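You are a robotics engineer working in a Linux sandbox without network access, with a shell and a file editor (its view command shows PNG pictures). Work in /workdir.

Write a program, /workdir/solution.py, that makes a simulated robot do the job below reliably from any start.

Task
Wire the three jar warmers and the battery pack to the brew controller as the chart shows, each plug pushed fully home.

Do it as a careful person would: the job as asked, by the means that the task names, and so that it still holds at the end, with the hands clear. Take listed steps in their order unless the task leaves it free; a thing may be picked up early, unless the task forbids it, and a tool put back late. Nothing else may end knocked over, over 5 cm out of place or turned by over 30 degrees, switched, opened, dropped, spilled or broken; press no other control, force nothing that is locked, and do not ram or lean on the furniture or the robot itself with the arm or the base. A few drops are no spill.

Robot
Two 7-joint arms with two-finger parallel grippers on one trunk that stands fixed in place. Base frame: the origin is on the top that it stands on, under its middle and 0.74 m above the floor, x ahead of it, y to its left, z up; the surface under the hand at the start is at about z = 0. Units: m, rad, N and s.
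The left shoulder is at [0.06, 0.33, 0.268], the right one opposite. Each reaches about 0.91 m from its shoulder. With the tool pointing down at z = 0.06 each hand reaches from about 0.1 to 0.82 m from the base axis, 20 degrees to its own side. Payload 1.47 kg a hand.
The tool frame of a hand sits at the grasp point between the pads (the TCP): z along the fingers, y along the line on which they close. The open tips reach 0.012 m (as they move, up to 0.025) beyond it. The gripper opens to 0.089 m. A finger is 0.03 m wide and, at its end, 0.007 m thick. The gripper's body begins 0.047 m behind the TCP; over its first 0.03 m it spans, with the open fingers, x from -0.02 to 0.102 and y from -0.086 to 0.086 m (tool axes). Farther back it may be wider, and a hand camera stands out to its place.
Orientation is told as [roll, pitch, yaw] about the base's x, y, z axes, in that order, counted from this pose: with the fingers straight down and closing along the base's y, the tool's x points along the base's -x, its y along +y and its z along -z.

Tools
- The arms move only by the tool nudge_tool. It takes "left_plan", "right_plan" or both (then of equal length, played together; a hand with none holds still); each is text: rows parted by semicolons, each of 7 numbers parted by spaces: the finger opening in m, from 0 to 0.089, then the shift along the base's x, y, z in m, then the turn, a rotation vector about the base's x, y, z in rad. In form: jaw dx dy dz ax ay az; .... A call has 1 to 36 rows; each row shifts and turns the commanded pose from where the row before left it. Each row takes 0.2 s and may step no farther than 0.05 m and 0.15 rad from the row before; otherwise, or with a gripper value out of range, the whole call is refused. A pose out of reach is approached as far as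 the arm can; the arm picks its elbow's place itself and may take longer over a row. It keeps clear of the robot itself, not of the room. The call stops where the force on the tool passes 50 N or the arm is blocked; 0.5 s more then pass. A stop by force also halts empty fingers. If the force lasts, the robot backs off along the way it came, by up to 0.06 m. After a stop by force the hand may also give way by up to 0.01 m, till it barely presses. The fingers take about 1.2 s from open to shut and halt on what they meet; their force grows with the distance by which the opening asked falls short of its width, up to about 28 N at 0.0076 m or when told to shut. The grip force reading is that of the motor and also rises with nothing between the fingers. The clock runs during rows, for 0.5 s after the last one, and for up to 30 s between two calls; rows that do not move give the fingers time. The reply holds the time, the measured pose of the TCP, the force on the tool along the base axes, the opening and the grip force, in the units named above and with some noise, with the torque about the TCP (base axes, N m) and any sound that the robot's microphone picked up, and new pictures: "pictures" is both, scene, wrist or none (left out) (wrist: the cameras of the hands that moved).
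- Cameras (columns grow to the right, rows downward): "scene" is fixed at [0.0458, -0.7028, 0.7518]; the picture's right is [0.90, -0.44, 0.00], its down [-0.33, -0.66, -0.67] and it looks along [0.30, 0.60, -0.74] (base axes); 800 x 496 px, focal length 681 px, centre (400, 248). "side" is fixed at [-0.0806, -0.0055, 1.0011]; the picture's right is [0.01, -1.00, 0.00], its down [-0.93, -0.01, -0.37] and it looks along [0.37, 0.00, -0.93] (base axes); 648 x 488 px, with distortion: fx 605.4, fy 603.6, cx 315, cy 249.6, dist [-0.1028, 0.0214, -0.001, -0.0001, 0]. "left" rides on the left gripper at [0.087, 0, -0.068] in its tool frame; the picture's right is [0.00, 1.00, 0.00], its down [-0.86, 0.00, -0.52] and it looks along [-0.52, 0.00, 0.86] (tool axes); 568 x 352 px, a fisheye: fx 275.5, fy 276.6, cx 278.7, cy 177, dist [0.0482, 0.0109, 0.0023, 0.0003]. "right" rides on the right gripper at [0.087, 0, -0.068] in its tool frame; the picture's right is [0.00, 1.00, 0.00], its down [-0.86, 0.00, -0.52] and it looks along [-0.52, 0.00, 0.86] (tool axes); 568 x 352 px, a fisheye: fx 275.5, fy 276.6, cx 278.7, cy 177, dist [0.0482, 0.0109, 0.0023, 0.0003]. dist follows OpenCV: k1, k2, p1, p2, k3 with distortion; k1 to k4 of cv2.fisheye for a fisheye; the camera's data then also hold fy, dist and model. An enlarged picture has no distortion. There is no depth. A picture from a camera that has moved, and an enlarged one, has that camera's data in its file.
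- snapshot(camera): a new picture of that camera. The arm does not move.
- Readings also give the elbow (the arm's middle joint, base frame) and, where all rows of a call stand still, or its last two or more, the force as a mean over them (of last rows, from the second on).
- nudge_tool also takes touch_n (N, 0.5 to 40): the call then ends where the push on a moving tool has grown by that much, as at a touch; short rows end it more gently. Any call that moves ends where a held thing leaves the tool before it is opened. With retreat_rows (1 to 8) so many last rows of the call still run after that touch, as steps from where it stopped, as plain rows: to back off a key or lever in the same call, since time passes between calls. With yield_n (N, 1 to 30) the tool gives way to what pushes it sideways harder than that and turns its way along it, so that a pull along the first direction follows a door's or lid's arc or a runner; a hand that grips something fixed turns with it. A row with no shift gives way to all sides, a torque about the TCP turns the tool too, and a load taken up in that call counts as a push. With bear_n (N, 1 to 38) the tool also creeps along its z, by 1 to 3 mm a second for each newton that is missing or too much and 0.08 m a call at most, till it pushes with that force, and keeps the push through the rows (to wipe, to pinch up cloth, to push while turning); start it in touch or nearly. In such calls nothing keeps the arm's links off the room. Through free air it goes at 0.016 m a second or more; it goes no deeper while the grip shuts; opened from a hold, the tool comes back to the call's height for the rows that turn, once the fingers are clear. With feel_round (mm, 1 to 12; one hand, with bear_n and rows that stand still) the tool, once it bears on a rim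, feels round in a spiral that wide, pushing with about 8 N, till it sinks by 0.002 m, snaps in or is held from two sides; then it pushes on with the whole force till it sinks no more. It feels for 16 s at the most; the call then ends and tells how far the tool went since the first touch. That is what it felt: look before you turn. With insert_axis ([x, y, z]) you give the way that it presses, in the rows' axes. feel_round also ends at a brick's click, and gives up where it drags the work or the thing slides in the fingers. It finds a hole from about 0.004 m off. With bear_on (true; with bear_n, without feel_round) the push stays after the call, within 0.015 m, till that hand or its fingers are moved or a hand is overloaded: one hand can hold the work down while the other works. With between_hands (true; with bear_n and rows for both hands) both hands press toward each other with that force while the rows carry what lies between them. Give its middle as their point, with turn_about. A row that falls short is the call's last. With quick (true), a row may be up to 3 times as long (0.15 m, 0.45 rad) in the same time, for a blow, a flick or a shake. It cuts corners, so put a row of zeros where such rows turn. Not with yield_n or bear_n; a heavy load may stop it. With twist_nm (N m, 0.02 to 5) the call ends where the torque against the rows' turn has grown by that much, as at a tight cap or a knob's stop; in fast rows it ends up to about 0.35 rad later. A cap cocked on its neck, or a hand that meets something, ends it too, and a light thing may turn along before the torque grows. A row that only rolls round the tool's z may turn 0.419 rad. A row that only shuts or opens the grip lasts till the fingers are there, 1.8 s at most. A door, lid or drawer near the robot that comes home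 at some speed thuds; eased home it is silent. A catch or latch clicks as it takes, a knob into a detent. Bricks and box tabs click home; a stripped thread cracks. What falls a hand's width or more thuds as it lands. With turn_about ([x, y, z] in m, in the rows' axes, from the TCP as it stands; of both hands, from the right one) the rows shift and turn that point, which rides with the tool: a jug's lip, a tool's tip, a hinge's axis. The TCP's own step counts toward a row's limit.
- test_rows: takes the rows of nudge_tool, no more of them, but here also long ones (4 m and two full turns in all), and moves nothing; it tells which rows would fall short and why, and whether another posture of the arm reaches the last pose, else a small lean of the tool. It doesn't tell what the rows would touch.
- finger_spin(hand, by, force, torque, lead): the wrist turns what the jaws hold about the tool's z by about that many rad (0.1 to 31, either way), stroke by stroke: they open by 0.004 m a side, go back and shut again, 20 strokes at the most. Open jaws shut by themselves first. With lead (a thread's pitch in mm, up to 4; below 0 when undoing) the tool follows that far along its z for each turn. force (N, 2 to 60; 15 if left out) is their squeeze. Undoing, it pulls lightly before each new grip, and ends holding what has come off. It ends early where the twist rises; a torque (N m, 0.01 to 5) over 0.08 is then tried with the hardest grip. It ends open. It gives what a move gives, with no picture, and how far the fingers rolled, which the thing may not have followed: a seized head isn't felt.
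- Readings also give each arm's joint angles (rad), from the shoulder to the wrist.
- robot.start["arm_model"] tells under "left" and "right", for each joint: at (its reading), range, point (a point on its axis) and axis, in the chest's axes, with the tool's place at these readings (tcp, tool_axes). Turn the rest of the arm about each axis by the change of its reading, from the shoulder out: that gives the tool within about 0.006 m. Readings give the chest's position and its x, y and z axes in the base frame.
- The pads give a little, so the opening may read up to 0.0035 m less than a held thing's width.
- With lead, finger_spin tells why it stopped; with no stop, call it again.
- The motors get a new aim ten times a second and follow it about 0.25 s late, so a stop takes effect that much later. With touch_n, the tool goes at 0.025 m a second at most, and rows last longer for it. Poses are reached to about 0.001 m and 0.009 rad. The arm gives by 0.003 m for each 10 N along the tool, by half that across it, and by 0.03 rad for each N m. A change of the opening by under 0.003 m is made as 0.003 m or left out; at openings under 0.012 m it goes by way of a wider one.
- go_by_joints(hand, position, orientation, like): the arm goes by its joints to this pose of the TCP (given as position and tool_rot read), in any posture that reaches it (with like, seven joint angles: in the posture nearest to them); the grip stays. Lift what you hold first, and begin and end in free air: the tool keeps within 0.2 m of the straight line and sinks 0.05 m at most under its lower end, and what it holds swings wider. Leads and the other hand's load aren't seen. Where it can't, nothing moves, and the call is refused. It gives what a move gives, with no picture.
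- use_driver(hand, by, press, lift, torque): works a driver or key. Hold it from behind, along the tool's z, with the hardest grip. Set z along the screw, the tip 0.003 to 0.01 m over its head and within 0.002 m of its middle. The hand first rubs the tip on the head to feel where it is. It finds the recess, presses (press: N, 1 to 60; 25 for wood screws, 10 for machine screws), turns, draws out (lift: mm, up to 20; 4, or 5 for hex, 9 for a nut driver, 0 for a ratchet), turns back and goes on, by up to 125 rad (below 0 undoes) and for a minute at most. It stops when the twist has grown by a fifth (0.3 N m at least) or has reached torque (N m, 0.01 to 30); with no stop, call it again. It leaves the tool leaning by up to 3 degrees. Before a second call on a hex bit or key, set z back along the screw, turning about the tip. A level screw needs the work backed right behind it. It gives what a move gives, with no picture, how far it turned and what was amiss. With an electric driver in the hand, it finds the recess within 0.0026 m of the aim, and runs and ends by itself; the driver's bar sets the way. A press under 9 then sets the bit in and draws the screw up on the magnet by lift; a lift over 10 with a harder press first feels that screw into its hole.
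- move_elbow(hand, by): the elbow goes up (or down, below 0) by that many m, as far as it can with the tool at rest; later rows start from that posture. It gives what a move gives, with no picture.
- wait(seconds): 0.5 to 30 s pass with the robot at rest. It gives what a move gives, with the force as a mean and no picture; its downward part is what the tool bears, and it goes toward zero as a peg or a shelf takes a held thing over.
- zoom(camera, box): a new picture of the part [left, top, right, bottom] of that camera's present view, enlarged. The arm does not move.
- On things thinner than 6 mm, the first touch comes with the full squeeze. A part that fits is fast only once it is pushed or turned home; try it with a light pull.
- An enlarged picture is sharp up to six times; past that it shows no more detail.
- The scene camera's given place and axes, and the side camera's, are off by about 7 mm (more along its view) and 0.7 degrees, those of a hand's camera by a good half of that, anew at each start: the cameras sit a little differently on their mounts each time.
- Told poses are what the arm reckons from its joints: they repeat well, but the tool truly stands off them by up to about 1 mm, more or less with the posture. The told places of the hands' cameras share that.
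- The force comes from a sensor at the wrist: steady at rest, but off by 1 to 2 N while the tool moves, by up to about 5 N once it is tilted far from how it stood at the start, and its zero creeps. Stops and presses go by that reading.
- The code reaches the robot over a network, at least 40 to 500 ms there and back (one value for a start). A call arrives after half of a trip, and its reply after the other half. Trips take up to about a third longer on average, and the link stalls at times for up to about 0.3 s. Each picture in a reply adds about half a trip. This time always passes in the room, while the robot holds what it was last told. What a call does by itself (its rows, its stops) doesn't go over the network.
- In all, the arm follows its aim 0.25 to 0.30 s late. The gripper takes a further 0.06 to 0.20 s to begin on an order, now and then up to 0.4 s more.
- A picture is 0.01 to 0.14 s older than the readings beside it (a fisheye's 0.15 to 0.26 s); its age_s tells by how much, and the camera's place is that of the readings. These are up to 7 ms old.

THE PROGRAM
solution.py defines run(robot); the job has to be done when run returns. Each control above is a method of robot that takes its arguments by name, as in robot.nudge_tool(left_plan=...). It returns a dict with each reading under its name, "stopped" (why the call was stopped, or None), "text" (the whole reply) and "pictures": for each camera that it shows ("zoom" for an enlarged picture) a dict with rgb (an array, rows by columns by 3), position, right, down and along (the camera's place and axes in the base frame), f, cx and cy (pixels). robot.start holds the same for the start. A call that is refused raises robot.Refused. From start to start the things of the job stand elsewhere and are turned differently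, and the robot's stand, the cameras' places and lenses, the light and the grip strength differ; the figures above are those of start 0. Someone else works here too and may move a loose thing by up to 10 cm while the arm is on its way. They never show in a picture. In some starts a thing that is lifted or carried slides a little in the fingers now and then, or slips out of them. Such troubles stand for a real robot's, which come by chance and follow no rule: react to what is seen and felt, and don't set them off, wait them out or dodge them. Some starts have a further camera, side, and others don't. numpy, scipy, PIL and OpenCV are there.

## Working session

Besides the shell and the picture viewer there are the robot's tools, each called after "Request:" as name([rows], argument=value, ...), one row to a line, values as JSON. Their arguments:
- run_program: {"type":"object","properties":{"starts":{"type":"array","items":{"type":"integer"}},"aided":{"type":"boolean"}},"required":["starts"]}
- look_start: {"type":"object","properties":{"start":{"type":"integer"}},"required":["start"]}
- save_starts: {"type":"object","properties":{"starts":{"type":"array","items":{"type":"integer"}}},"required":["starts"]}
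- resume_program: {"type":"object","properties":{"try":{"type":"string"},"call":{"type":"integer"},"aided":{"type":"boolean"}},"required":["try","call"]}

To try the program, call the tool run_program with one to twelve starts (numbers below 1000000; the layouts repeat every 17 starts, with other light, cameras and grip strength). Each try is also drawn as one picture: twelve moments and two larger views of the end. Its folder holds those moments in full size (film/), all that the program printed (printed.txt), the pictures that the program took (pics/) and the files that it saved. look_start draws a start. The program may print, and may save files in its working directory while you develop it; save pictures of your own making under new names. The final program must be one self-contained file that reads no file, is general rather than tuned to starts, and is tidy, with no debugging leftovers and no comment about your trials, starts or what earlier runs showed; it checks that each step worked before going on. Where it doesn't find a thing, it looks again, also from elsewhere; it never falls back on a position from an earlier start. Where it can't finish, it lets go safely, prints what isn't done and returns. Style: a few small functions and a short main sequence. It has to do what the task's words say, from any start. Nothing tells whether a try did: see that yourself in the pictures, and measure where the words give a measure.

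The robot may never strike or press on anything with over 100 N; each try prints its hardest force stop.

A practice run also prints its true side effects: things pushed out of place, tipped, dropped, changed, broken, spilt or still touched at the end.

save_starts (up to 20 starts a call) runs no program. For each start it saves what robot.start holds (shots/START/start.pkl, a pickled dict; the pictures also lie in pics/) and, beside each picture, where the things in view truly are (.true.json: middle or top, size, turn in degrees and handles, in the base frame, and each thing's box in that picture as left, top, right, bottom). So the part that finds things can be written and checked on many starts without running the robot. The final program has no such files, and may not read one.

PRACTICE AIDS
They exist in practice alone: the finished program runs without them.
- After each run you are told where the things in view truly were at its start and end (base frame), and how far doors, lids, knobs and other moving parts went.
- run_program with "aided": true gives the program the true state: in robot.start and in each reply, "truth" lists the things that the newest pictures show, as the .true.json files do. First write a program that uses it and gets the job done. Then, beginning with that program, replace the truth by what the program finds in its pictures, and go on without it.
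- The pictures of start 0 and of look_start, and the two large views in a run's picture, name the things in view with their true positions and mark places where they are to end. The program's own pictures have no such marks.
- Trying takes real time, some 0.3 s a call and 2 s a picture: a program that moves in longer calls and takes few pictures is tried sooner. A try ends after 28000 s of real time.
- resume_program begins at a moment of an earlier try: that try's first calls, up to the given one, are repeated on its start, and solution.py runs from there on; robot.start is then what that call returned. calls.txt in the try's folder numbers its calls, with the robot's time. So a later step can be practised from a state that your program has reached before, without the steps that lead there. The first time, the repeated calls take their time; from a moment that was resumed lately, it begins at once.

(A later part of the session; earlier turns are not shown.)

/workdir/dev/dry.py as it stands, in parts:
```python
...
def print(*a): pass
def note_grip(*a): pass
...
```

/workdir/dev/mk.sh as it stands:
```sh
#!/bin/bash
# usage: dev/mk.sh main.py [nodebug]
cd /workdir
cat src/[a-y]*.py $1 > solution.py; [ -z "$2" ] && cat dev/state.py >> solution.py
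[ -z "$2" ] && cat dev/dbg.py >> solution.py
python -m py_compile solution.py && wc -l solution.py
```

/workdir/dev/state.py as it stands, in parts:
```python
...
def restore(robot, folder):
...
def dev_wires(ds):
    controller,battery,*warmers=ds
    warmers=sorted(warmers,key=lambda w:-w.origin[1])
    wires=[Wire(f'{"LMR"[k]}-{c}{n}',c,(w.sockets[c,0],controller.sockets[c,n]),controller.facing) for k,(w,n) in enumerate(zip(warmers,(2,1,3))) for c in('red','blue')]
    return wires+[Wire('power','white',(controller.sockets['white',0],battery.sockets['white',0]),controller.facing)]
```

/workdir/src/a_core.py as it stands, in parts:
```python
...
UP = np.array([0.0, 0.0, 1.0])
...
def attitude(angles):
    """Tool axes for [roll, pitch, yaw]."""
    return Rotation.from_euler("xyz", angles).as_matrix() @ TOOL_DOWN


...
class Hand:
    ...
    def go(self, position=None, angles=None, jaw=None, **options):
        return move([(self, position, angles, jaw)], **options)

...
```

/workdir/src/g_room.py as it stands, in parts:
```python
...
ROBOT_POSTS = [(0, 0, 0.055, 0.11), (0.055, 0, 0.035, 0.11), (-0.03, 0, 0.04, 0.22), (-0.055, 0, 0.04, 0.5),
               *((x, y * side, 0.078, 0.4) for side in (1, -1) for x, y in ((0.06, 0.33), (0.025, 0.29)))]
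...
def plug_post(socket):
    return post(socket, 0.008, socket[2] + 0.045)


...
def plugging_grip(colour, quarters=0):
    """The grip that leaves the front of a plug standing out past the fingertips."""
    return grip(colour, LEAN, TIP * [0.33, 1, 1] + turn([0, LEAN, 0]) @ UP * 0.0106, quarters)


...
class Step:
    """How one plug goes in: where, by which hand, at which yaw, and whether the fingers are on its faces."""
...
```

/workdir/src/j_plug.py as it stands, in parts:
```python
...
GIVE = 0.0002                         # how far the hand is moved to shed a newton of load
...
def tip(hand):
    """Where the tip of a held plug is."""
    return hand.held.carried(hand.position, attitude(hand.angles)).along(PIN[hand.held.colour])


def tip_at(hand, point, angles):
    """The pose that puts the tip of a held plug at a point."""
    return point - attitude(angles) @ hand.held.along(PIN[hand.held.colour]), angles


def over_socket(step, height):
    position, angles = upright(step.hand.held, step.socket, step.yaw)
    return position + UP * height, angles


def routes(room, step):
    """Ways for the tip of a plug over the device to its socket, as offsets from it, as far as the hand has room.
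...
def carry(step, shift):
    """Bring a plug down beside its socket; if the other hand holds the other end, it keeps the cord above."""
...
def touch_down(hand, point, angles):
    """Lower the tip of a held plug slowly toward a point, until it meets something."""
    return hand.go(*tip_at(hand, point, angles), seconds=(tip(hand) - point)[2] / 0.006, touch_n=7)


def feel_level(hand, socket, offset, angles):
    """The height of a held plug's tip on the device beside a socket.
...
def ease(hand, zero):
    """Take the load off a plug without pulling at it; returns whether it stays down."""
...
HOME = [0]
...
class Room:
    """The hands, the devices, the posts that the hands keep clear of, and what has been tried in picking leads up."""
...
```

```bash
cd /workdir; cat runs/041_start165/log.txt | grep -v '^ *\[' | cut -c1-120 | sed -n '38,200p'
```

```text
  pushed [-0.0032  0.001  -0.0041] [-2.6  1.1  6. ] 0.03905996667016845 -0.698 False
  pushed [-0.0032  0.0011 -0.0042] [-4.4 -0.3 16.5] 0.04785870197377509 -0.6999999999999997 False
  pushed [-0.0032  0.001  -0.0042] [-4.1 -1.5 22.5] 0.06579243598900242 -0.6999999999999997 False
  pushed [-0.0031  0.001  -0.0042] [-3.9 -1.1 28.6] 0.0488327422378559 -0.6999999999999997 False
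  pushed [-0.0029  0.0011 -0.0064] [-3.3 -0.2 31.5] 0.03519513097961445 -0.698 False
  pushed [-0.0029  0.0009 -0.0073] [-2.8  0.9 33. ] 0.06054494672395362 -0.6970000000000001 False
  pushed [-0.003   0.0008 -0.009 ] [-2.8  0.8 32.8] 0.05812569700578389 -0.6970000000000001 False
  pushed [-0.0031  0.001  -0.0108] [-1.6 -2.  32.1] 0.06497701784255415 -0.694 False
  pushed [-0.0033  0.0011 -0.012 ] [-0.9  1.3 34.9] 0.017892804658050713 -0.694 False
  pushed [-0.0033  0.001  -0.0121] [-1.1 -0.2 36.5] 0.07603410083401757 -0.6949999999999998 False
  pushed [-0.0033  0.001  -0.0122] [-1.7 -0.9 39.9] 0.09015621984658348 -0.6949999999999998 False
  ran on 0.09965018821169597
  eased [-0.0033  0.0009 -0.0117] [ 2.3 -0.6  2. ] 0.41893473246420315
GRIP jammed right white call 90 width 0.0169 truth None ('front-socket', [-3.7, 1.0, -2.8])
GRIP hover right white call 93 width 0.0169 truth None ('front-socket', [-0.3, 0.1, 20.3])
  level [-0.0269  0.0007 -0.0068]
TROUBLE a plug would not go home
```

```bash
cd /workdir; ls runs/041_start165/pics | head -30; ls dev/*.py | tr '\n' ' '; cat dev/pics.py; cat dev/mont.py; sed -n 1,40p src/e_plugs.py
```

```text
1003_zoom.json
1003_zoom.png
1006_zoom.json
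1006_zoom.png
1036_zoom.json
1036_zoom.png
1039_zoom.json
1039_zoom.png
1044_zoom.json
1044_zoom.png
1045_zoom.json
1045_zoom.png
947_left.json
947_left.png
948_right.json
948_right.png
954_zoom.json
954_zoom.png
976_zoom.json
976_zoom.png
979_zoom.json
979_zoom.png
dev/dbg.py dev/dry.py dev/e1.py dev/e10.py dev/e11.py dev/e12.py dev/e13.py dev/e14.py dev/e15.py dev/e16.py dev/e17.py dev/e18.py dev/e19.py dev/e2.py dev/e20.py dev/e21.py dev/e3.py dev/e4.py dev/e5.py dev/e6.py dev/e7.py dev/e8.py dev/e9.py dev/fake.py dev/final.py dev/k1.py dev/kin.py dev/lg.py dev/lib0.py dev/mont.py dev/names.py dev/off.py dev/picof.py dev/pics.py dev/pl.py dev/pl2.py dev/state.py dev/sum.py dev/t1.py dev/t10.py dev/t11.py dev/t12.py dev/t13.py dev/t14.py dev/t15.py dev/t16.py dev/t17.py dev/t18.py dev/t19.py dev/t2.py dev/t20.py dev/t21.py dev/t22.py dev/t23.py dev/t24.py dev/t25.py dev/t26.py dev/t27.py dev/t28.py dev/t29.py dev/t3.py dev/t30.py dev/t31.py dev/t32.py dev/t33.py dev/t34.py dev/t35.py dev/t36.py dev/t37.py dev/t38.py dev/t39.py dev/t4.py dev/t40.py dev/t41.py dev/t42.py dev/t43.py dev/t44.py dev/t45.py dev/t46.py dev/t47.py dev/t48.py dev/t49.py dev/t5.py dev/t50.py dev/t51.py dev/t52.py dev/t6.py dev/t7.py dev/t8.py dev/t9.py dev/tools.py dev/top.py dev/two.py dev/wh.py dev/wh2.py # python dev/pics.py cols height RUN:call ...
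import sys,re,glob,cv2,numpy as np
cols,H=int(sys.argv[1]),int(sys.argv[2]); ims=[]
for a in sys.argv[3:]:
    run,n=a.split(':'); d=f'/workdir/runs/{run}'
    calls=[int(m[1]) for l in open(d+'/log.txt') if (m:=re.match(r'  \[(\d+)\] (zoom|snapshot)',l))]
    files=sorted((f for f in glob.glob(d+'/pics/*') if f.endswith(('.png','.jpg')) and not f.split('/')[-1].startswith('000')),key=lambda f:int(f.split('/')[-1].split('_')[0]))
    k=max(i for i,c in enumerate(calls) if c<=int(n)); im=cv2.imread(files[k]); im=cv2.resize(im,(im.shape[1]*H//im.shape[0],H),interpolation=cv2.INTER_AREA)
    cv2.putText(im,f'{run[-2:]}:{calls[k]}',(4,18),0,0.6,(0,255,255),2); ims.append(im)
rows=[np.hstack(ims[i:i+cols]) for i in range(0,len(ims),cols)]; W=max(r.shape[1] for r in rows)
cv2.imwrite('/workdir/dev/v/m.jpg',np.vstack([np.pad(r,((0,0),(0,W-r.shape[1]),(0,0))) for r in rows]))
import sys,cv2,numpy as np
def mont(ims,cols,h=None,names=None):
    out=[]
    for i,im in enumerate(ims):
        if h: im=cv2.resize(im,(int(im.shape[1]*h/im.shape[0]),h),interpolation=cv2.INTER_AREA if h<im.shape[0] else cv2.INTER_CUBIC)
        im=im.copy()
        if names: cv2.putText(im,str(names[i]),(4,16),0,0.5,(0,255,255),1)
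        out.append(im)
    H=max(i.shape[0] for i in out); W=max(i.shape[1] for i in out)
    rows=(len(out)+cols-1)//cols
    m=np.zeros((H*rows,W*cols,3),np.uint8)
    for i,im in enumerate(out):
        if im.ndim==2: im=np.dstack([im]*3)
        m[i//cols*H:i//cols*H+im.shape[0],i%cols*W:i%cols*W+im.shape[1]]=im
    return m
if __name__=='__main__':
    cols=int(sys.argv[1]); h=int(sys.argv[2]); fs=sys.argv[3:]
    cv2.imwrite('/workdir/dev/v/m.jpg',mont([cv2.imread(f) for f in fs],cols,h or None,[f.split('/')[-1][:-4] for f in fs]),[1,90])


# ---------------------------------------------------------------- plugs

BODY = dict(red=(0.013, 0.013, 0.028), blue=(0.013, 0.013, 0.028), white=(0.018, 0.011, 0.027))
BLADE = (0.012, 0.0045, 0.009)
ROUNDING = 0.0025
ON_TABLE = np.array([0.01, 0.0003, 0.01, 0.01, 0.3, 0.01])
PIN = dict(red=0.009, blue=0.014, white=0.009)
EDGES = np.array([np.roll([a, b, t], k + 1) for k in range(3) for a in (-1, 1) for b in (-1, 1)
                  for t in np.linspace(-0.99, 0.99, 9 if k == 2 else 4)])


@dataclass
class Plug:
    """A plug: the middle of its body's front, and its axes (across, through, toward the tip) as columns."""
    colour: str
    front: np.ndarray
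    axes: np.ndarray

    def along(self, distance):
        return self.front + self.axes[:, 2] * distance

    def moved(self, change):
        """Shifted and turned about its middle, in its own axes."""
        axes = self.axes @ turn(change[3:])
        return Plug(self.colour, self.along(-0.014) + self.axes @ change[:3] + axes[:, 2] * 0.014, axes)

    def quarters(self):
        """For a plug in a tool's frame: 0 if the fingers are on its sides, 1 if on its faces."""
        return int(abs(self.axes[1, 1]) > 0.7)

    def carried(self, position, axes):
        """From a tool's frame into the base frame."""
        return Plug(self.colour, position + axes @ self.front, axes @ self.axes)

    def outline(self, view, with_blade):
        """Pixels of points that lie a little inside the plug's outline, how far inside, and which of them count."""
        found = []
        for size, middle, inset in ((BODY[self.colour], -0.5, ROUNDING), (BLADE, 0.5, 0.001))[:1 + with_blade]:
```

```bash
cd /workdir; python dev/mont.py 3 520 runs/041_start165/pics/{954,976,979,1003,1036,1039}_zoom.png; cat runs/041_start165/pics/954_zoom.json | head -c 600; sed -n 1,60p dev/dbg.py
```

```text
{"position": [0.4026, -0.2898, 0.0781], "right": [-0.0041, -1.0, 0.002], "down": [-0.2916, 0.0032, 0.9565], "along": [-0.9565, 0.0033, -0.2916], "f": 1224.8, "cx": 272.9, "cy": 135.5, "age_s": 0.173}

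# ======== development wrapper (not part of the final program)
import pickle as _pk, time as _time
_out=open('log.txt','w',buffering=1)
def print(*a,**k): _out.write(' '.join(str(x) for x in a)+'\n')
class _Log:
    def __init__(s, robot):
        s._r=robot; s.start=robot.start; s.Refused=robot.Refused; s.n=0; s.t=0; s.last=robot.start; s.truth=[]
    def __getattr__(s, name):
        fn=getattr(s._r,name)
        def call(**kw):
            s.n+=1; t0=_time.time()
            rep=fn(**kw)
            if 't' in rep: s.t=rep['t']; s.last=rep
            if name in('zoom','snapshot'): print(f'  [{s.n}] {name} {kw.get("camera")}'); 
            elif 'left_position' in rep:
                o={k:v for k,v in kw.items() if not k.endswith('_plan')}
                txt=''
                for h in('left','right'):
                    if h+'_plan' in kw or kw.get('hand')==h:
                        txt+=f" {h[0].upper()} p{rep[h+'_position']} r{rep[h+'_tool_rot']} f{rep[h+'_contact_force']} m{rep[h+'_wrist_torque']} w{rep[h+'_gripper_width']}/{rep[h+'_finger_force']} q{[round(v,2) for v in rep[h+'_joint angles']]}"
                extra=[l for l in rep['text'].split('\n') if not l.startswith(('stops so','t:','left_','right_','chest','left joints','right joints'))]
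                print(f'  [{s.n}] t={s.t} {name}{txt} {o or ""} {extra or ""}')
            else: print(f'  [{s.n}] {name}: {rep["text"][:400]}')
            if 'truth' in rep: s.truth=rep['truth']
            return rep
        return call
_run=run
def run(robot):
    np.set_printoptions(precision=4,suppress=True,linewidth=200)
    try: return _run(_Log(robot))
    except Exception as e:
        import traceback; print(traceback.format_exc()); err=repr(e)
    raise RuntimeError(err)
```

View /workdir/dev/v/m.jpg

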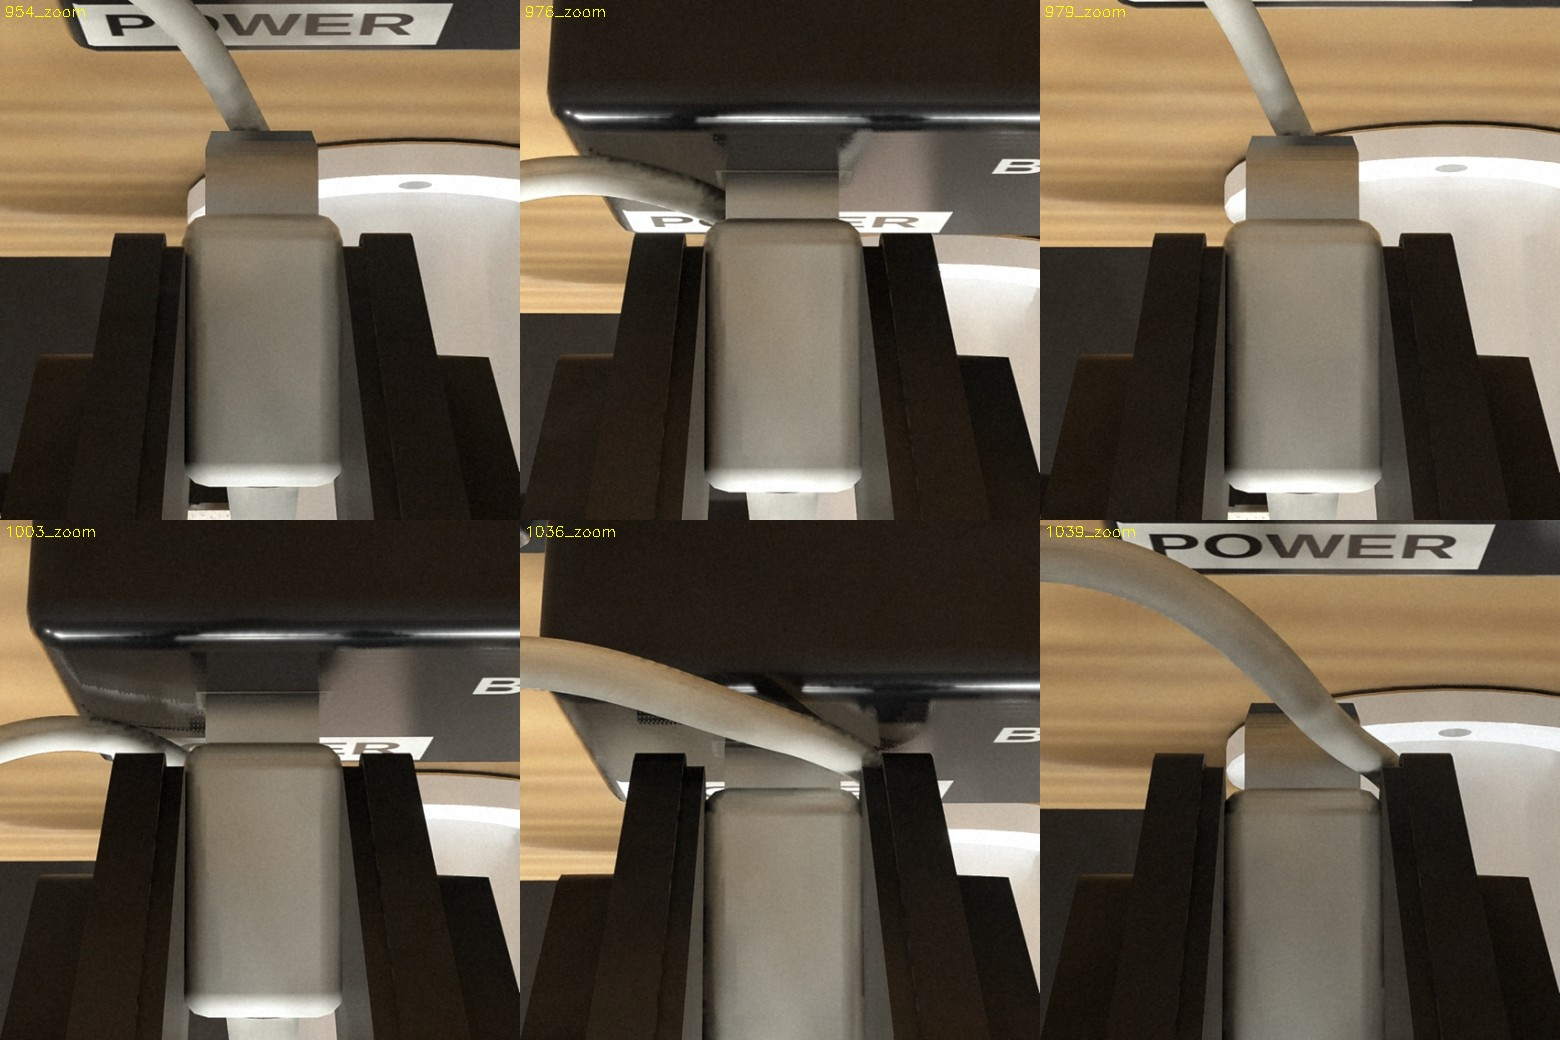

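```bash
cd /workdir; cat > dev/e22.py <<'E'
#
def probe(hand, hole, angles, socket, limit):
    hand.go(*tip_at(hand, hole + UP*0.004, angles), seconds=1.5, touch_n=15)
    zero=hand.load
    touch_down(hand, hole - UP*0.011, angles)
    print('PROBE', angles, 'touched', (tip(hand)-socket)*1000)
    if tip(hand)[2] > hole[2]-0.0012:
        hand.go(seconds=1, bear_n=12, feel_round=4, insert_axis=[0,0,-1])
        hand.go(*tip_at(hand, tip(hand), angles), seconds=1, touch_n=25)
        print(' felt', (tip(hand)-socket)*1000)
    snapped=False
    for _ in range(10):
        force, torque = hand.load - zero
        ax=attitude(hand.angles)
        t1=(torque-np.cross(tip(hand)-hand.position, force)); t2=(torque-np.cross(np.append(socket[:2],tip(hand)[2])-hand.position, force))
        print('  p', np.round((tip(hand)-socket)*1000,1), np.round(force,1), np.round(t1,2), np.round(t2,2), snapped)
        missing=limit-force[2]
        if missing<0: break
        shift = force * [GIVE, GIVE, 0] - UP * min(0.0008 * (missing > 0) + missing * GIVE, 0.0018)
        snapped |= "snap" in hand.go(*tip_at(hand, tip(hand) + shift, angles), seconds=0.4)["text"]
    ease(hand, zero)
    note_grip(hand,'probe',socket)
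    return snapped
def run(robot):
    hands,ds,S=restore(robot,'038_start165'); wires=dev_wires(ds); room=Room(hands,ds,list(ROBOT_POSTS))
    wire=wires[-1]; room.posts+=[plug_post(s) for w in wires[:-1] for s in w.sockets]+[plug_post(wire.sockets[0])]
    hand=hands[1]
    hand.held=plugging_grip('white',0); hand.jaw=0
    if hand.angles[2]>1: hand.angles[2]-=2*np.pi
    step=Step(wire.sockets[1],hand,-np.pi,0); HOME[0]=step.socket
    ways=routes(room,step); angles=over_socket(step,0)[1]
    carry(step, ways[0][0])
    level=feel_level(hand, step.socket, ways[0][0], angles)
    hole=np.append(step.socket[:2]+[-0.003,0.0014],level)
    for o in ways[0][1:]: hand.go(*tip_at(hand, hole+o+UP*0.0027, angles), seconds=0.8, touch_n=15)
    for d in ([0,0,0],[0,-0.06,0],[0,-0.12,0],[0,0.07,0],[0,0,0.05],[0,0,-0.05],[0.05,0,0],[-0.05,0,0]):
        if probe(hand, hole, angles+d, step.socket, 21): print('SNAPPED', d); break
        hand.go(hand.position+UP*0.007, seconds=1, touch_n=40)
E
dev/mk.sh dev/e22.py
```

```text
1466 solution.py
```

Request:
resume_program(try="038_start165", call=878)

```text
start 165: the program ran to its end; ended at 2065 s after 53 calls; force stops 0; side effects: white lead6 b is still touched; white lead6 is still touched; picture: runs/042_start165/film.png
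truly, at the start (base frame, m): red lead middle [0.214, 0.222, 0.003]; red plug middle [0.243, 0.127, 0.007], turned -151.0 degrees; red plug middle [0.278, 0.146, 0.007], turned -152.0 degrees; red lead middle [0.448, -0.378, 0.003]; red plug middle [0.43, -0.28, 0.007], turned 179.0 degrees; red plug middle [0.47, -0.281, 0.007], turned 179.0 degrees; red lead middle [0.444, 0.266, 0.003]; red plug middle [0.417, 0.17, 0.007], turned 176.0 degrees; red plug middle [0.457, 0.167, 0.007], turned 176.0 degrees; blue lead middle [0.546, -0.394, 0.003]; blue plug middle [0.519, -0.296, 0.007], turned -175.0 degrees; blue plug middle [0.558, -0.293, 0.007], turned -175.0 degrees; blue lead middle [0.334, 0.256, 0.003]; blue plug middle [0.318, 0.156, 0.007], turned -178.0 degrees; blue plug middle [0.358, 0.158, 0.007], turned -178.0 degrees; blue lead middle [0.509, 0.266, 0.003]
truly, at the end (base frame, m): red lead middle [0.405, 0.022, 0.087]; red plug middle [0.319, 0.054, 0.046], turned 0.0 degrees; red plug middle [0.415, -0.028, 0.042], turned 91.0 degrees; red lead middle [0.391, 0.018, 0.108]; red plug middle [0.415, 0.09, 0.042], turned -91.0 degrees; red plug middle [0.32, 0.022, 0.046], turned 0.0 degrees; red lead middle [0.395, -0.047, 0.099]; red plug middle [0.415, -0.145, 0.042], turned 90.0 degrees; red plug middle [0.319, -0.01, 0.046], turned -1.0 degrees; blue lead middle [0.398, -0.032, 0.107]; blue plug middle [0.415, 0.046, 0.04], turned -91.0 degrees; blue plug middle [0.319, -0.08, 0.044], turned 0.0 degrees; blue lead middle [0.397, -0.019, 0.1]; blue plug middle [0.319, -0.048, 0.044], turned -1.0 degrees; blue plug middle [0.415, -0.072, 0.04], turned 93.0 degrees; blue lead middle [0.393, -0.112, 0.101]
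```

```bash
cd /workdir; cp old/final_14a.py solution.py; grep -v '^ *\[' runs/042_start165/log.txt | cut -c1-150
```

```text
  high [-0.0264 -0.0002  0.0026]
PROBE [ 0.     -0.73   -3.1416] touched [-3.2481  1.5183 -2.7612]
  p [-3.2  1.5 -2.8] [-0.8 -0.2  0.8] [-0.05 -0.06  0.02] [-0.05 -0.06  0.02] False
  p [-3.2  1.6 -3. ] [-1.8  0.   6.1] [-0.07 -0.12  0.03] [-0.06 -0.11  0.03] False
  p [-3.2  1.5 -3.3] [-2.3 -0.1  9.4] [-0.   -0.07 -0.  ] [ 0.01 -0.04  0.  ] False
  p [-3.1  1.3 -3.4] [-1.9 -1.7 16.2] [ 0.01 -0.07  0.05] [ 0.03 -0.02  0.06] False
  p [-3.1  1.4 -3.4] [-3.5  0.4 22.6] [-0.07 -0.07  0.02] [-0.04 -0.    0.02] False
  eased [-0.0033  0.0013 -0.0031] [0.6 0.7 3.6] 0.30813550531127304
GRIP probe right white call 22 width 0.0169 truth None ('front-socket', [-3.4, 1.3, 5.9])
PROBE [ 0.     -0.79   -3.1416] touched [-3.4257  1.3594 -2.9017]
  p [-3.4  1.4 -2.9] [-1.1 -0.1  1.3] [-0.02 -0.04  0.01] [-0.01 -0.04  0.01] False
  p [-3.4  1.3 -3.1] [-1.3 -0.8  6.4] [ 0.04 -0.05 -0.03] [ 0.05 -0.03 -0.03] False
  p [-3.4  1.3 -3.4] [-2.5 -0.3 10.3] [ 0.02 -0.08 -0.01] [ 0.04 -0.05 -0.01] False
  p [-3.2  1.6 -4. ] [-1.7  0.7 14.1] [-0.02 -0.08  0.  ] [ 0.01 -0.03  0.  ] False
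  p [-3.   1.7 -4.4] [-1.  -0.5 18.7] [-0.05 -0.07  0.04] [-0.02 -0.01  0.05] False
  p [-3.   1.2 -4.9] [-1.1 -0.9 19.5] [-0.02 -0.05  0.13] [0.01 0.01 0.13] False
  p [-3.1  1.2 -5. ] [-1.4 -0.6 22.1] [-0.04 -0.02  0.11] [-0.01  0.05  0.11] False
  eased [-0.003   0.0011 -0.0049] [ 0.9 -1.   2.9] 0.0604565792575347
GRIP probe right white call 37 width 0.0169 truth None ('front-socket', [-2.5, 1.1, 4.1])
PROBE [ 0.     -0.85   -3.1416] touched [-3.2974  1.1781 -2.7223]
  p [-3.3  1.2 -2.7] [-0.6  0.1  1.6] [-0.01  0.04  0.01] [-0.01  0.04  0.01] False
  p [-3.3  1.3 -2.8] [-0.8  0.5  6.6] [-0.03  0.01  0.03] [-0.02  0.03  0.03] False
  p [-3.3  1.3 -3.7] [-1.5  0.   8.8] [ 0.02  0.02 -0.01] [ 0.03  0.05 -0.01] False
  p [-3.4  1.4 -4.2] [-1.9  0.2 12.1] [-0.05 -0.02  0.05] [-0.03  0.02  0.06] False
  p [-3.6  1.6 -5.2] [-1.9  0.4 16.5] [-0.01 -0.04  0.02] [0.02 0.02 0.02] False
  p [-3.5  1.6 -5.7] [-1.6 -1.4 18.6] [ 0.01 -0.05  0.04] [0.04 0.02 0.04] False
  p [-3.4  1.2 -7.2] [-0.3 -0.1 19.3] [0.06 0.04 0.01] [0.08 0.11 0.01] False
  p [-3.1  1.2 -8. ] [-0.3 -0.8 20. ] [ 0.09 -0.05 -0.  ] [ 0.11  0.01 -0.  ] True
  p [-3.1  0.8 -8.2] [-0.8 -1.2 22. ] [ 0.12 -0.11  0.1 ] [ 0.14 -0.04  0.1 ] True
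  eased [-0.003   0.0008 -0.0083] [1.5 0.7 3.5] -0.07809280657952028
GRIP probe right white call 53 width 0.0172 truth None ('front-socket', [-2.0, 0.8, 0.6])
SNAPPED [0, -0.12, 0]
```

```bash
cd /workdir; ls runs/042_start165/pics/*.png; python dev/mont.py 3 520 $(ls runs/042_start165/pics/*zoom.png | tail -3); grep -n "^  \[" runs/042_start165/log.txt | cut -c1-190 | sed -n '9,14p;38,53p'; python dev/t52.py 2>&1 | tail -30; cat dev/t52.py | head -40
```

```text
runs/042_start165/pics/947_left.png
runs/042_start165/pics/948_right.png
runs/042_start165/pics/967_zoom.png
runs/042_start165/pics/982_zoom.png
runs/042_start165/pics/998_zoom.png
10:  [9] t=2012.1 nudge_tool R p[0.304, -0.2888, 0.0799] r[-0.002, -0.731, -3.14] f[-0.2, -0.3, 0.2] m[0.02, 0.0, -0.03] w0.0172/28.2 q[-0.14, 0.15, 0.25, 2.39, 0.04, 1.34, 0.09] {'touch_n':
11:  [10] t=2014.3 nudge_tool R p[0.3045, -0.2887, 0.0744] r[-0.005, -0.726, 3.138] f[0.0, -0.3, 1.0] m[0.01, -0.02, -0.05] w0.0172/27.8 q[-0.14, 0.16, 0.25, 2.39, 0.04, 1.32, 0.09] {'touch_
12:  [11] t=2015.8 nudge_tool R p[0.3252, -0.2882, 0.0767] r[0.011, -0.731, 3.136] f[0.1, -0.4, 0.8] m[0.02, -0.04, -0.05] w0.0172/27.9 q[-0.14, 0.21, 0.24, 2.31, 0.02, 1.35, 0.11] {'touch_n
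13:  [12] t=2018.1 nudge_tool R p[0.318, -0.2876, 0.0783] r[-0.005, -0.726, -3.138] f[0.2, -0.4, 0.3] m[0.02, 0.03, -0.04] w0.0169/27.6 q[-0.14, 0.19, 0.24, 2.34, 0.04, 1.34, 0.09] {'touch_n
14:  [13] t=2020.6 nudge_tool R p[0.3176, -0.2875, 0.0722] r[-0.002, -0.736, -3.138] f[-0.6, -0.6, 1.1] m[-0.04, 0.01, -0.02] w0.0169/27.5 q[-0.14, 0.21, 0.24, 2.33, 0.03, 1.33, 0.1] {'touch
17:  [14] t=2021.7 nudge_tool R p[0.3175, -0.2875, 0.072] r[-0.005, -0.732, -3.137] f[-1.6, -0.4, 6.4] m[-0.05, 0.06, -0.01] w0.0169/27.9 q[-0.14, 0.21, 0.24, 2.34, 0.03, 1.33, 0.09]  
57:  [38] t=2047.9 nudge_tool R p[0.3184, -0.2878, 0.0754] r[-0.003, -0.789, 3.14] f[0.1, -0.3, 0.4] m[0.01, -0.01, -0.05] w0.0169/27.7 q[-0.14, 0.25, 0.24, 2.29, 0.03, 1.4, 0.1] {'touch_n':
58:  [39] t=2050.2 nudge_tool R p[0.322, -0.2875, 0.0763] r[0.005, -0.848, -3.14] f[-0.1, -0.4, 0.3] m[0.01, -0.02, -0.05] w0.0169/28.2 q[-0.13, 0.31, 0.23, 2.22, 0.02, 1.46, 0.11] {'touch_n
59:  [40] t=2052.6 nudge_tool R p[0.3221, -0.2876, 0.0705] r[0.005, -0.848, -3.141] f[-0.7, -0.3, 1.9] m[0.0, 0.07, -0.04] w0.0169/28.0 q[-0.13, 0.33, 0.23, 2.22, 0.02, 1.44, 0.11] {'touch_n
62:  [41] t=2053.7 nudge_tool R p[0.3224, -0.288, 0.0703] r[-0.007, -0.856, -3.142] f[-0.9, 0.1, 6.9] m[0.0, 0.14, -0.03] w0.0169/27.6 q[-0.13, 0.34, 0.23, 2.22, 0.02, 1.45, 0.11]  
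64:  [42] t=2054.8 nudge_tool R p[0.3223, -0.2877, 0.0695] r[-0.002, -0.852, -3.138] f[-1.6, -0.4, 9.1] m[0.03, 0.22, -0.06] w0.0169/27.7 q[-0.13, 0.33, 0.23, 2.22, 0.02, 1.44, 0.11]  
66:  [43] t=2056.0 nudge_tool R p[0.3222, -0.2875, 0.0689] r[0.0, -0.854, -3.138] f[-2.0, -0.2, 12.4] m[-0.03, 0.25, 0.0] w0.0169/27.7 q[-0.13, 0.34, 0.23, 2.22, 0.02, 1.44, 0.11]  
68:  [44] t=2057.1 nudge_tool R p[0.3219, -0.2874, 0.068] r[0.003, -0.85, 3.135] f[-2.0, 0.0, 16.8] m[0.02, 0.31, -0.04] w0.0169/28.1 q[-0.13, 0.34, 0.23, 2.22, 0.02, 1.44, 0.12]  
70:  [45] t=2058.1 nudge_tool R p[0.322, -0.2873, 0.0675] r[0.007, -0.85, 3.133] f[-1.7, -1.8, 18.9] m[-0.04, 0.33, 0.01] w0.0169/28.0 q[-0.13, 0.34, 0.23, 2.22, 0.02, 1.44, 0.12]  
72:  [46] t=2059.3 nudge_tool R p[0.3222, -0.2881, 0.0659] r[-0.012, -0.852, -3.13] f[-0.4, -0.5, 19.6] m[0.07, 0.38, -0.04] w0.0169/27.3 q[-0.13, 0.34, 0.23, 2.22, 0.02, 1.44, 0.1]  
74:  [47] t=2060.4 nudge_tool R p[0.3223, -0.2879, 0.0652] r[-0.004, -0.847, -3.138] f[-0.4, -1.2, 20.3] m[0.07, 0.3, -0.04] w0.0169/28.2 q[-0.13, 0.34, 0.23, 2.23, 0.02, 1.43, 0.11]  ['hear
76:  [48] t=2061.5 nudge_tool R p[0.3225, -0.288, 0.0649] r[0.005, -0.853, 3.14] f[-0.9, -1.6, 22.3] m[0.08, 0.3, 0.07] w0.0172/27.7 q[-0.13, 0.35, 0.23, 2.22, 0.01, 1.44, 0.12]  
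78:  [49] t=2062.3 nudge_tool R p[0.3223, -0.288, 0.0649] r[0.004, -0.847, -3.14] f[0.6, -1.4, 13.6] m[0.1, 0.1, 0.04] w0.0172/27.8 q[-0.13, 0.34, 0.23, 2.23, 0.01, 1.43, 0.11] {'touch_n': 4
79:  [50] t=2063.3 nudge_tool R p[0.3222, -0.288, 0.065] r[0.004, -0.843, -3.14] f[1.7, -0.9, 6.4] m[0.09, 0.0, 0.08] w0.0172/27.9 q[-0.13, 0.34, 0.23, 2.23, 0.01, 1.42, 0.11] {'touch_n': 40
80:  [51] t=2064.2 nudge_tool R p[0.3221, -0.288, 0.0651] r[0.004, -0.839, -3.14] f[2.5, -0.8, 2.8] m[0.08, -0.04, 0.09] w0.0172/28.3 q[-0.13, 0.33, 0.23, 2.23, 0.01, 1.42, 0.11] {'touch_n':
81:  [52] t=2065.1 nudge_tool R p[0.3222, -0.2881, 0.065] r[0.002, -0.843, -3.14] f[1.4, 0.3, 3.8] m[0.14, -0.02, 0.05] w0.0172/27.7 q[-0.13, 0.34, 0.23, 2.23, 0.01, 1.42, 0.11] {'touch_n': 
83:  [53] zoom right
165 1.9:0(.07,.02,-.07) 2.3:6(.03,.06,-.02) 2.5:13(.09,.04,-.05) 2.6:23(.08,-.01,-.03) 2.6:28(.13,-.00,-.06) 4.3:27(.06,.05,-.06) 4.8:30(-.00,-.00,-.04) 4.8:31(.04,-.00,-.02) grip 27.7
165 3.4:2(-.01,-.09,.02) 4.5:5(.01,.02,-.01) 5.0:10(-.00,-.07,.01) 5.2:20(.11,-.09,-.02) 5.2:26(.07,-.06,-.00) 5.2:28(.06,-.05,.02) 6.7:29(.01,-.09,-.04) 6.8:30(.02,-.12,-.01) 7.3:30(-.00,-.10,.03) grip 28.3
165 4.8:1(.01,.04,.01) 5.1:6(-.06,-.04,.06) 5.2:16(.04,-.05,-.00) 5.2:22(.05,-.07,.01) 5.2:29(.07,-.05,-.02) 7.4:32(-.00,-.04,-.01) 8.3:33(-.01,-.06,.03) 1.0:33(.03,-.06,.01) 11.8:32(.10,-.07,-.09) 13.0:35(-.00,-.02,-.14) 13.1:36(-.03,-.08,-.10) 13.2:40(-.04,-.09,-.12) grip 27.3
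144 R 4.2:1 4.2:7 4.3:16 6.5:15 8.6:17* 8.6:22* 8.9:28* grip 27.9 | L 4.2:0 4.2:5 4.2:11 4.3:15 5.2:16 8.0:14* 8.3:19* 8.6:23* 8.6:25* grip 27.3
145 R 4.4:0 4.3:8 4.4:18 6.6:18 6.8:24 7.4:32 grip 27.8 | L 7.5:0* 7.4:6* 8.4:11* 8.6:15* 8.7:21* 8.7:24* 8.7:25* grip 28.3
146 R 2.5:10 2.6:18 4.6:17 4.7:23 8.7:17* 8.6:25* 8.7:24* 8.8:27* grip 27.9 | L 4.8:1 4.8:8 4.8:13 5.0:16 8.8:11* 9.1:18* 9.2:22* 9.2:24* 9.2:26* grip 28.1
147 R 5.2:-0 5.1:6 5.1:12 7.9:13* 8.2:19* 8.5:25* grip 28.0 | L 4.0:0 4.0:1 4.0:6 4.1:12 4.5:14 4.6:18 7.8:14* 8.7:17* 8.7:23* 8.8:24* 8.7:25* grip 27.9
152 R 7.1:-0 7.2:7 8.5:11* 8.7:18* 8.8:28* grip 27.7 | L 4.1:13 5.2:14 8.6:11* 9.0:19* 9.0:23* 9.0:25* grip 27.7
153 R 3.5:1 3.6:8 3.9:14 5.2:19 5.3:25 8.4:21* 8.5:27* grip 27.3 | L 4.7:1 4.7:5 4.7:10 7.8:10* 8.9:11* 8.9:16* 9.0:22* 9.1:24* 9.0:25* 9.1:25* 9.1:26* grip 27.8
156 R 4.5:0 4.6:11 5.8:13 8.6:14* 8.9:19* 9.0:27* grip 28.3 | L 3.9:11 3.9:18 5.0:19 5.0:24 9.2:18* 9.2:23* 9.3:27* grip 28.0
157 R 4.0:1 4.0:8 4.4:16 7.2:13 8.9:16* 8.9:25* grip 27.6 | L 3.7:0 3.7:5 3.6:12 4.1:15 4.2:21 8.1:14* 8.5:19* 8.5:24* 8.5:27* grip 27.9
158 R 3.6:0 3.7:7 4.5:15 6.1:16 8.2:18* 8.2:24* 8.6:27* grip 27.1 | L 2.8:0 2.9:5 3.3:9 4.0:13 5.3:17 8.9:11* 9.0:18* 8.9:22* 9.0:24* 9.0:25* grip 27.5
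159 R 4.4:-0 4.4:7 4.5:14 7.6:12* 8.1:19* 8.5:25* grip 27.9 | L 4.6:1 4.5:6 4.5:13 5.0:17 9.4:12* 9.4:18* 9.4:22* 9.4:27* grip 27.9
160 R 3.7:1 3.7:8 4.3:17 6.3:16 9.1:16* 9.2:26* grip 28.2 | L 3.6:-1 3.6:5 3.8:12 3.9:16 5.2:18 5.2:23 9.1:19* 9.2:24* 9.1:26* grip 28.2
import re,sys,glob
from off import *
held=plugging_grip('white',0)
def rows(f,who,nth=0):
    L=open(f,errors='ignore').read().split('\n'); idx=[i for i,l in enumerate(L) if l.startswith(f'GRIP hover {who} white')]
    i=idx[nth]; zero=None; out=[]
    def parse(l):
        m=re.search(r" [LR] p(\[.*?\]) r(\[.*?\]) f(\[.*?\]) m(\[.*?\]) w([\d.]+)/([\d.]+)",l); return m and [np.array(eval(x)) for x in m.groups()]
    z=parse(L[i-2])
    for j in range(i,len(L)):
        if L[j].startswith('  eased'): break
        if L[j].startswith('  level'): lev=float(re.findall(r'-?\d+\.\d*',L[j])[2])
        if L[j].startswith('  pushed'):
            k=j-1
            while not parse(L[k]): k-=1
            p,r,fo,m,w,g=parse(L[k]); R=attitude(r); t=R@held.along(0.009); F=fo-z[2]; M=m-z[3]-np.cross(t,F)
            d=lev-float(re.findall(r'-?\d+\.\d*(?:e-?\d+)?',L[j])[2])
            out.append(f"{d*1000:.1f}:{F[2]:.0f}({M[0]:.2f},{M[1]:.2f},{M[2]:.2f}){'*' if 'True' in L[j] else ''}")
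    return ' '.join(out).replace('0.','.')+f' grip {g}'
for n in range(3): print('165',rows('/workdir/runs/041_start165/log.txt','right',n))
for f in sorted(glob.glob('/workdir/runs/036_*/log.txt'))[:12]:
    if '150' in f: continue
    print(f[-11:-8],'R',' '.join(x.split('(')[0]+('*' if '*' in x else '') for x in rows(f,'right').split()),'| L',' '.join(x.split('(')[0]+('*' if '*' in x else '') for x in rows(f,'left').split()))
```

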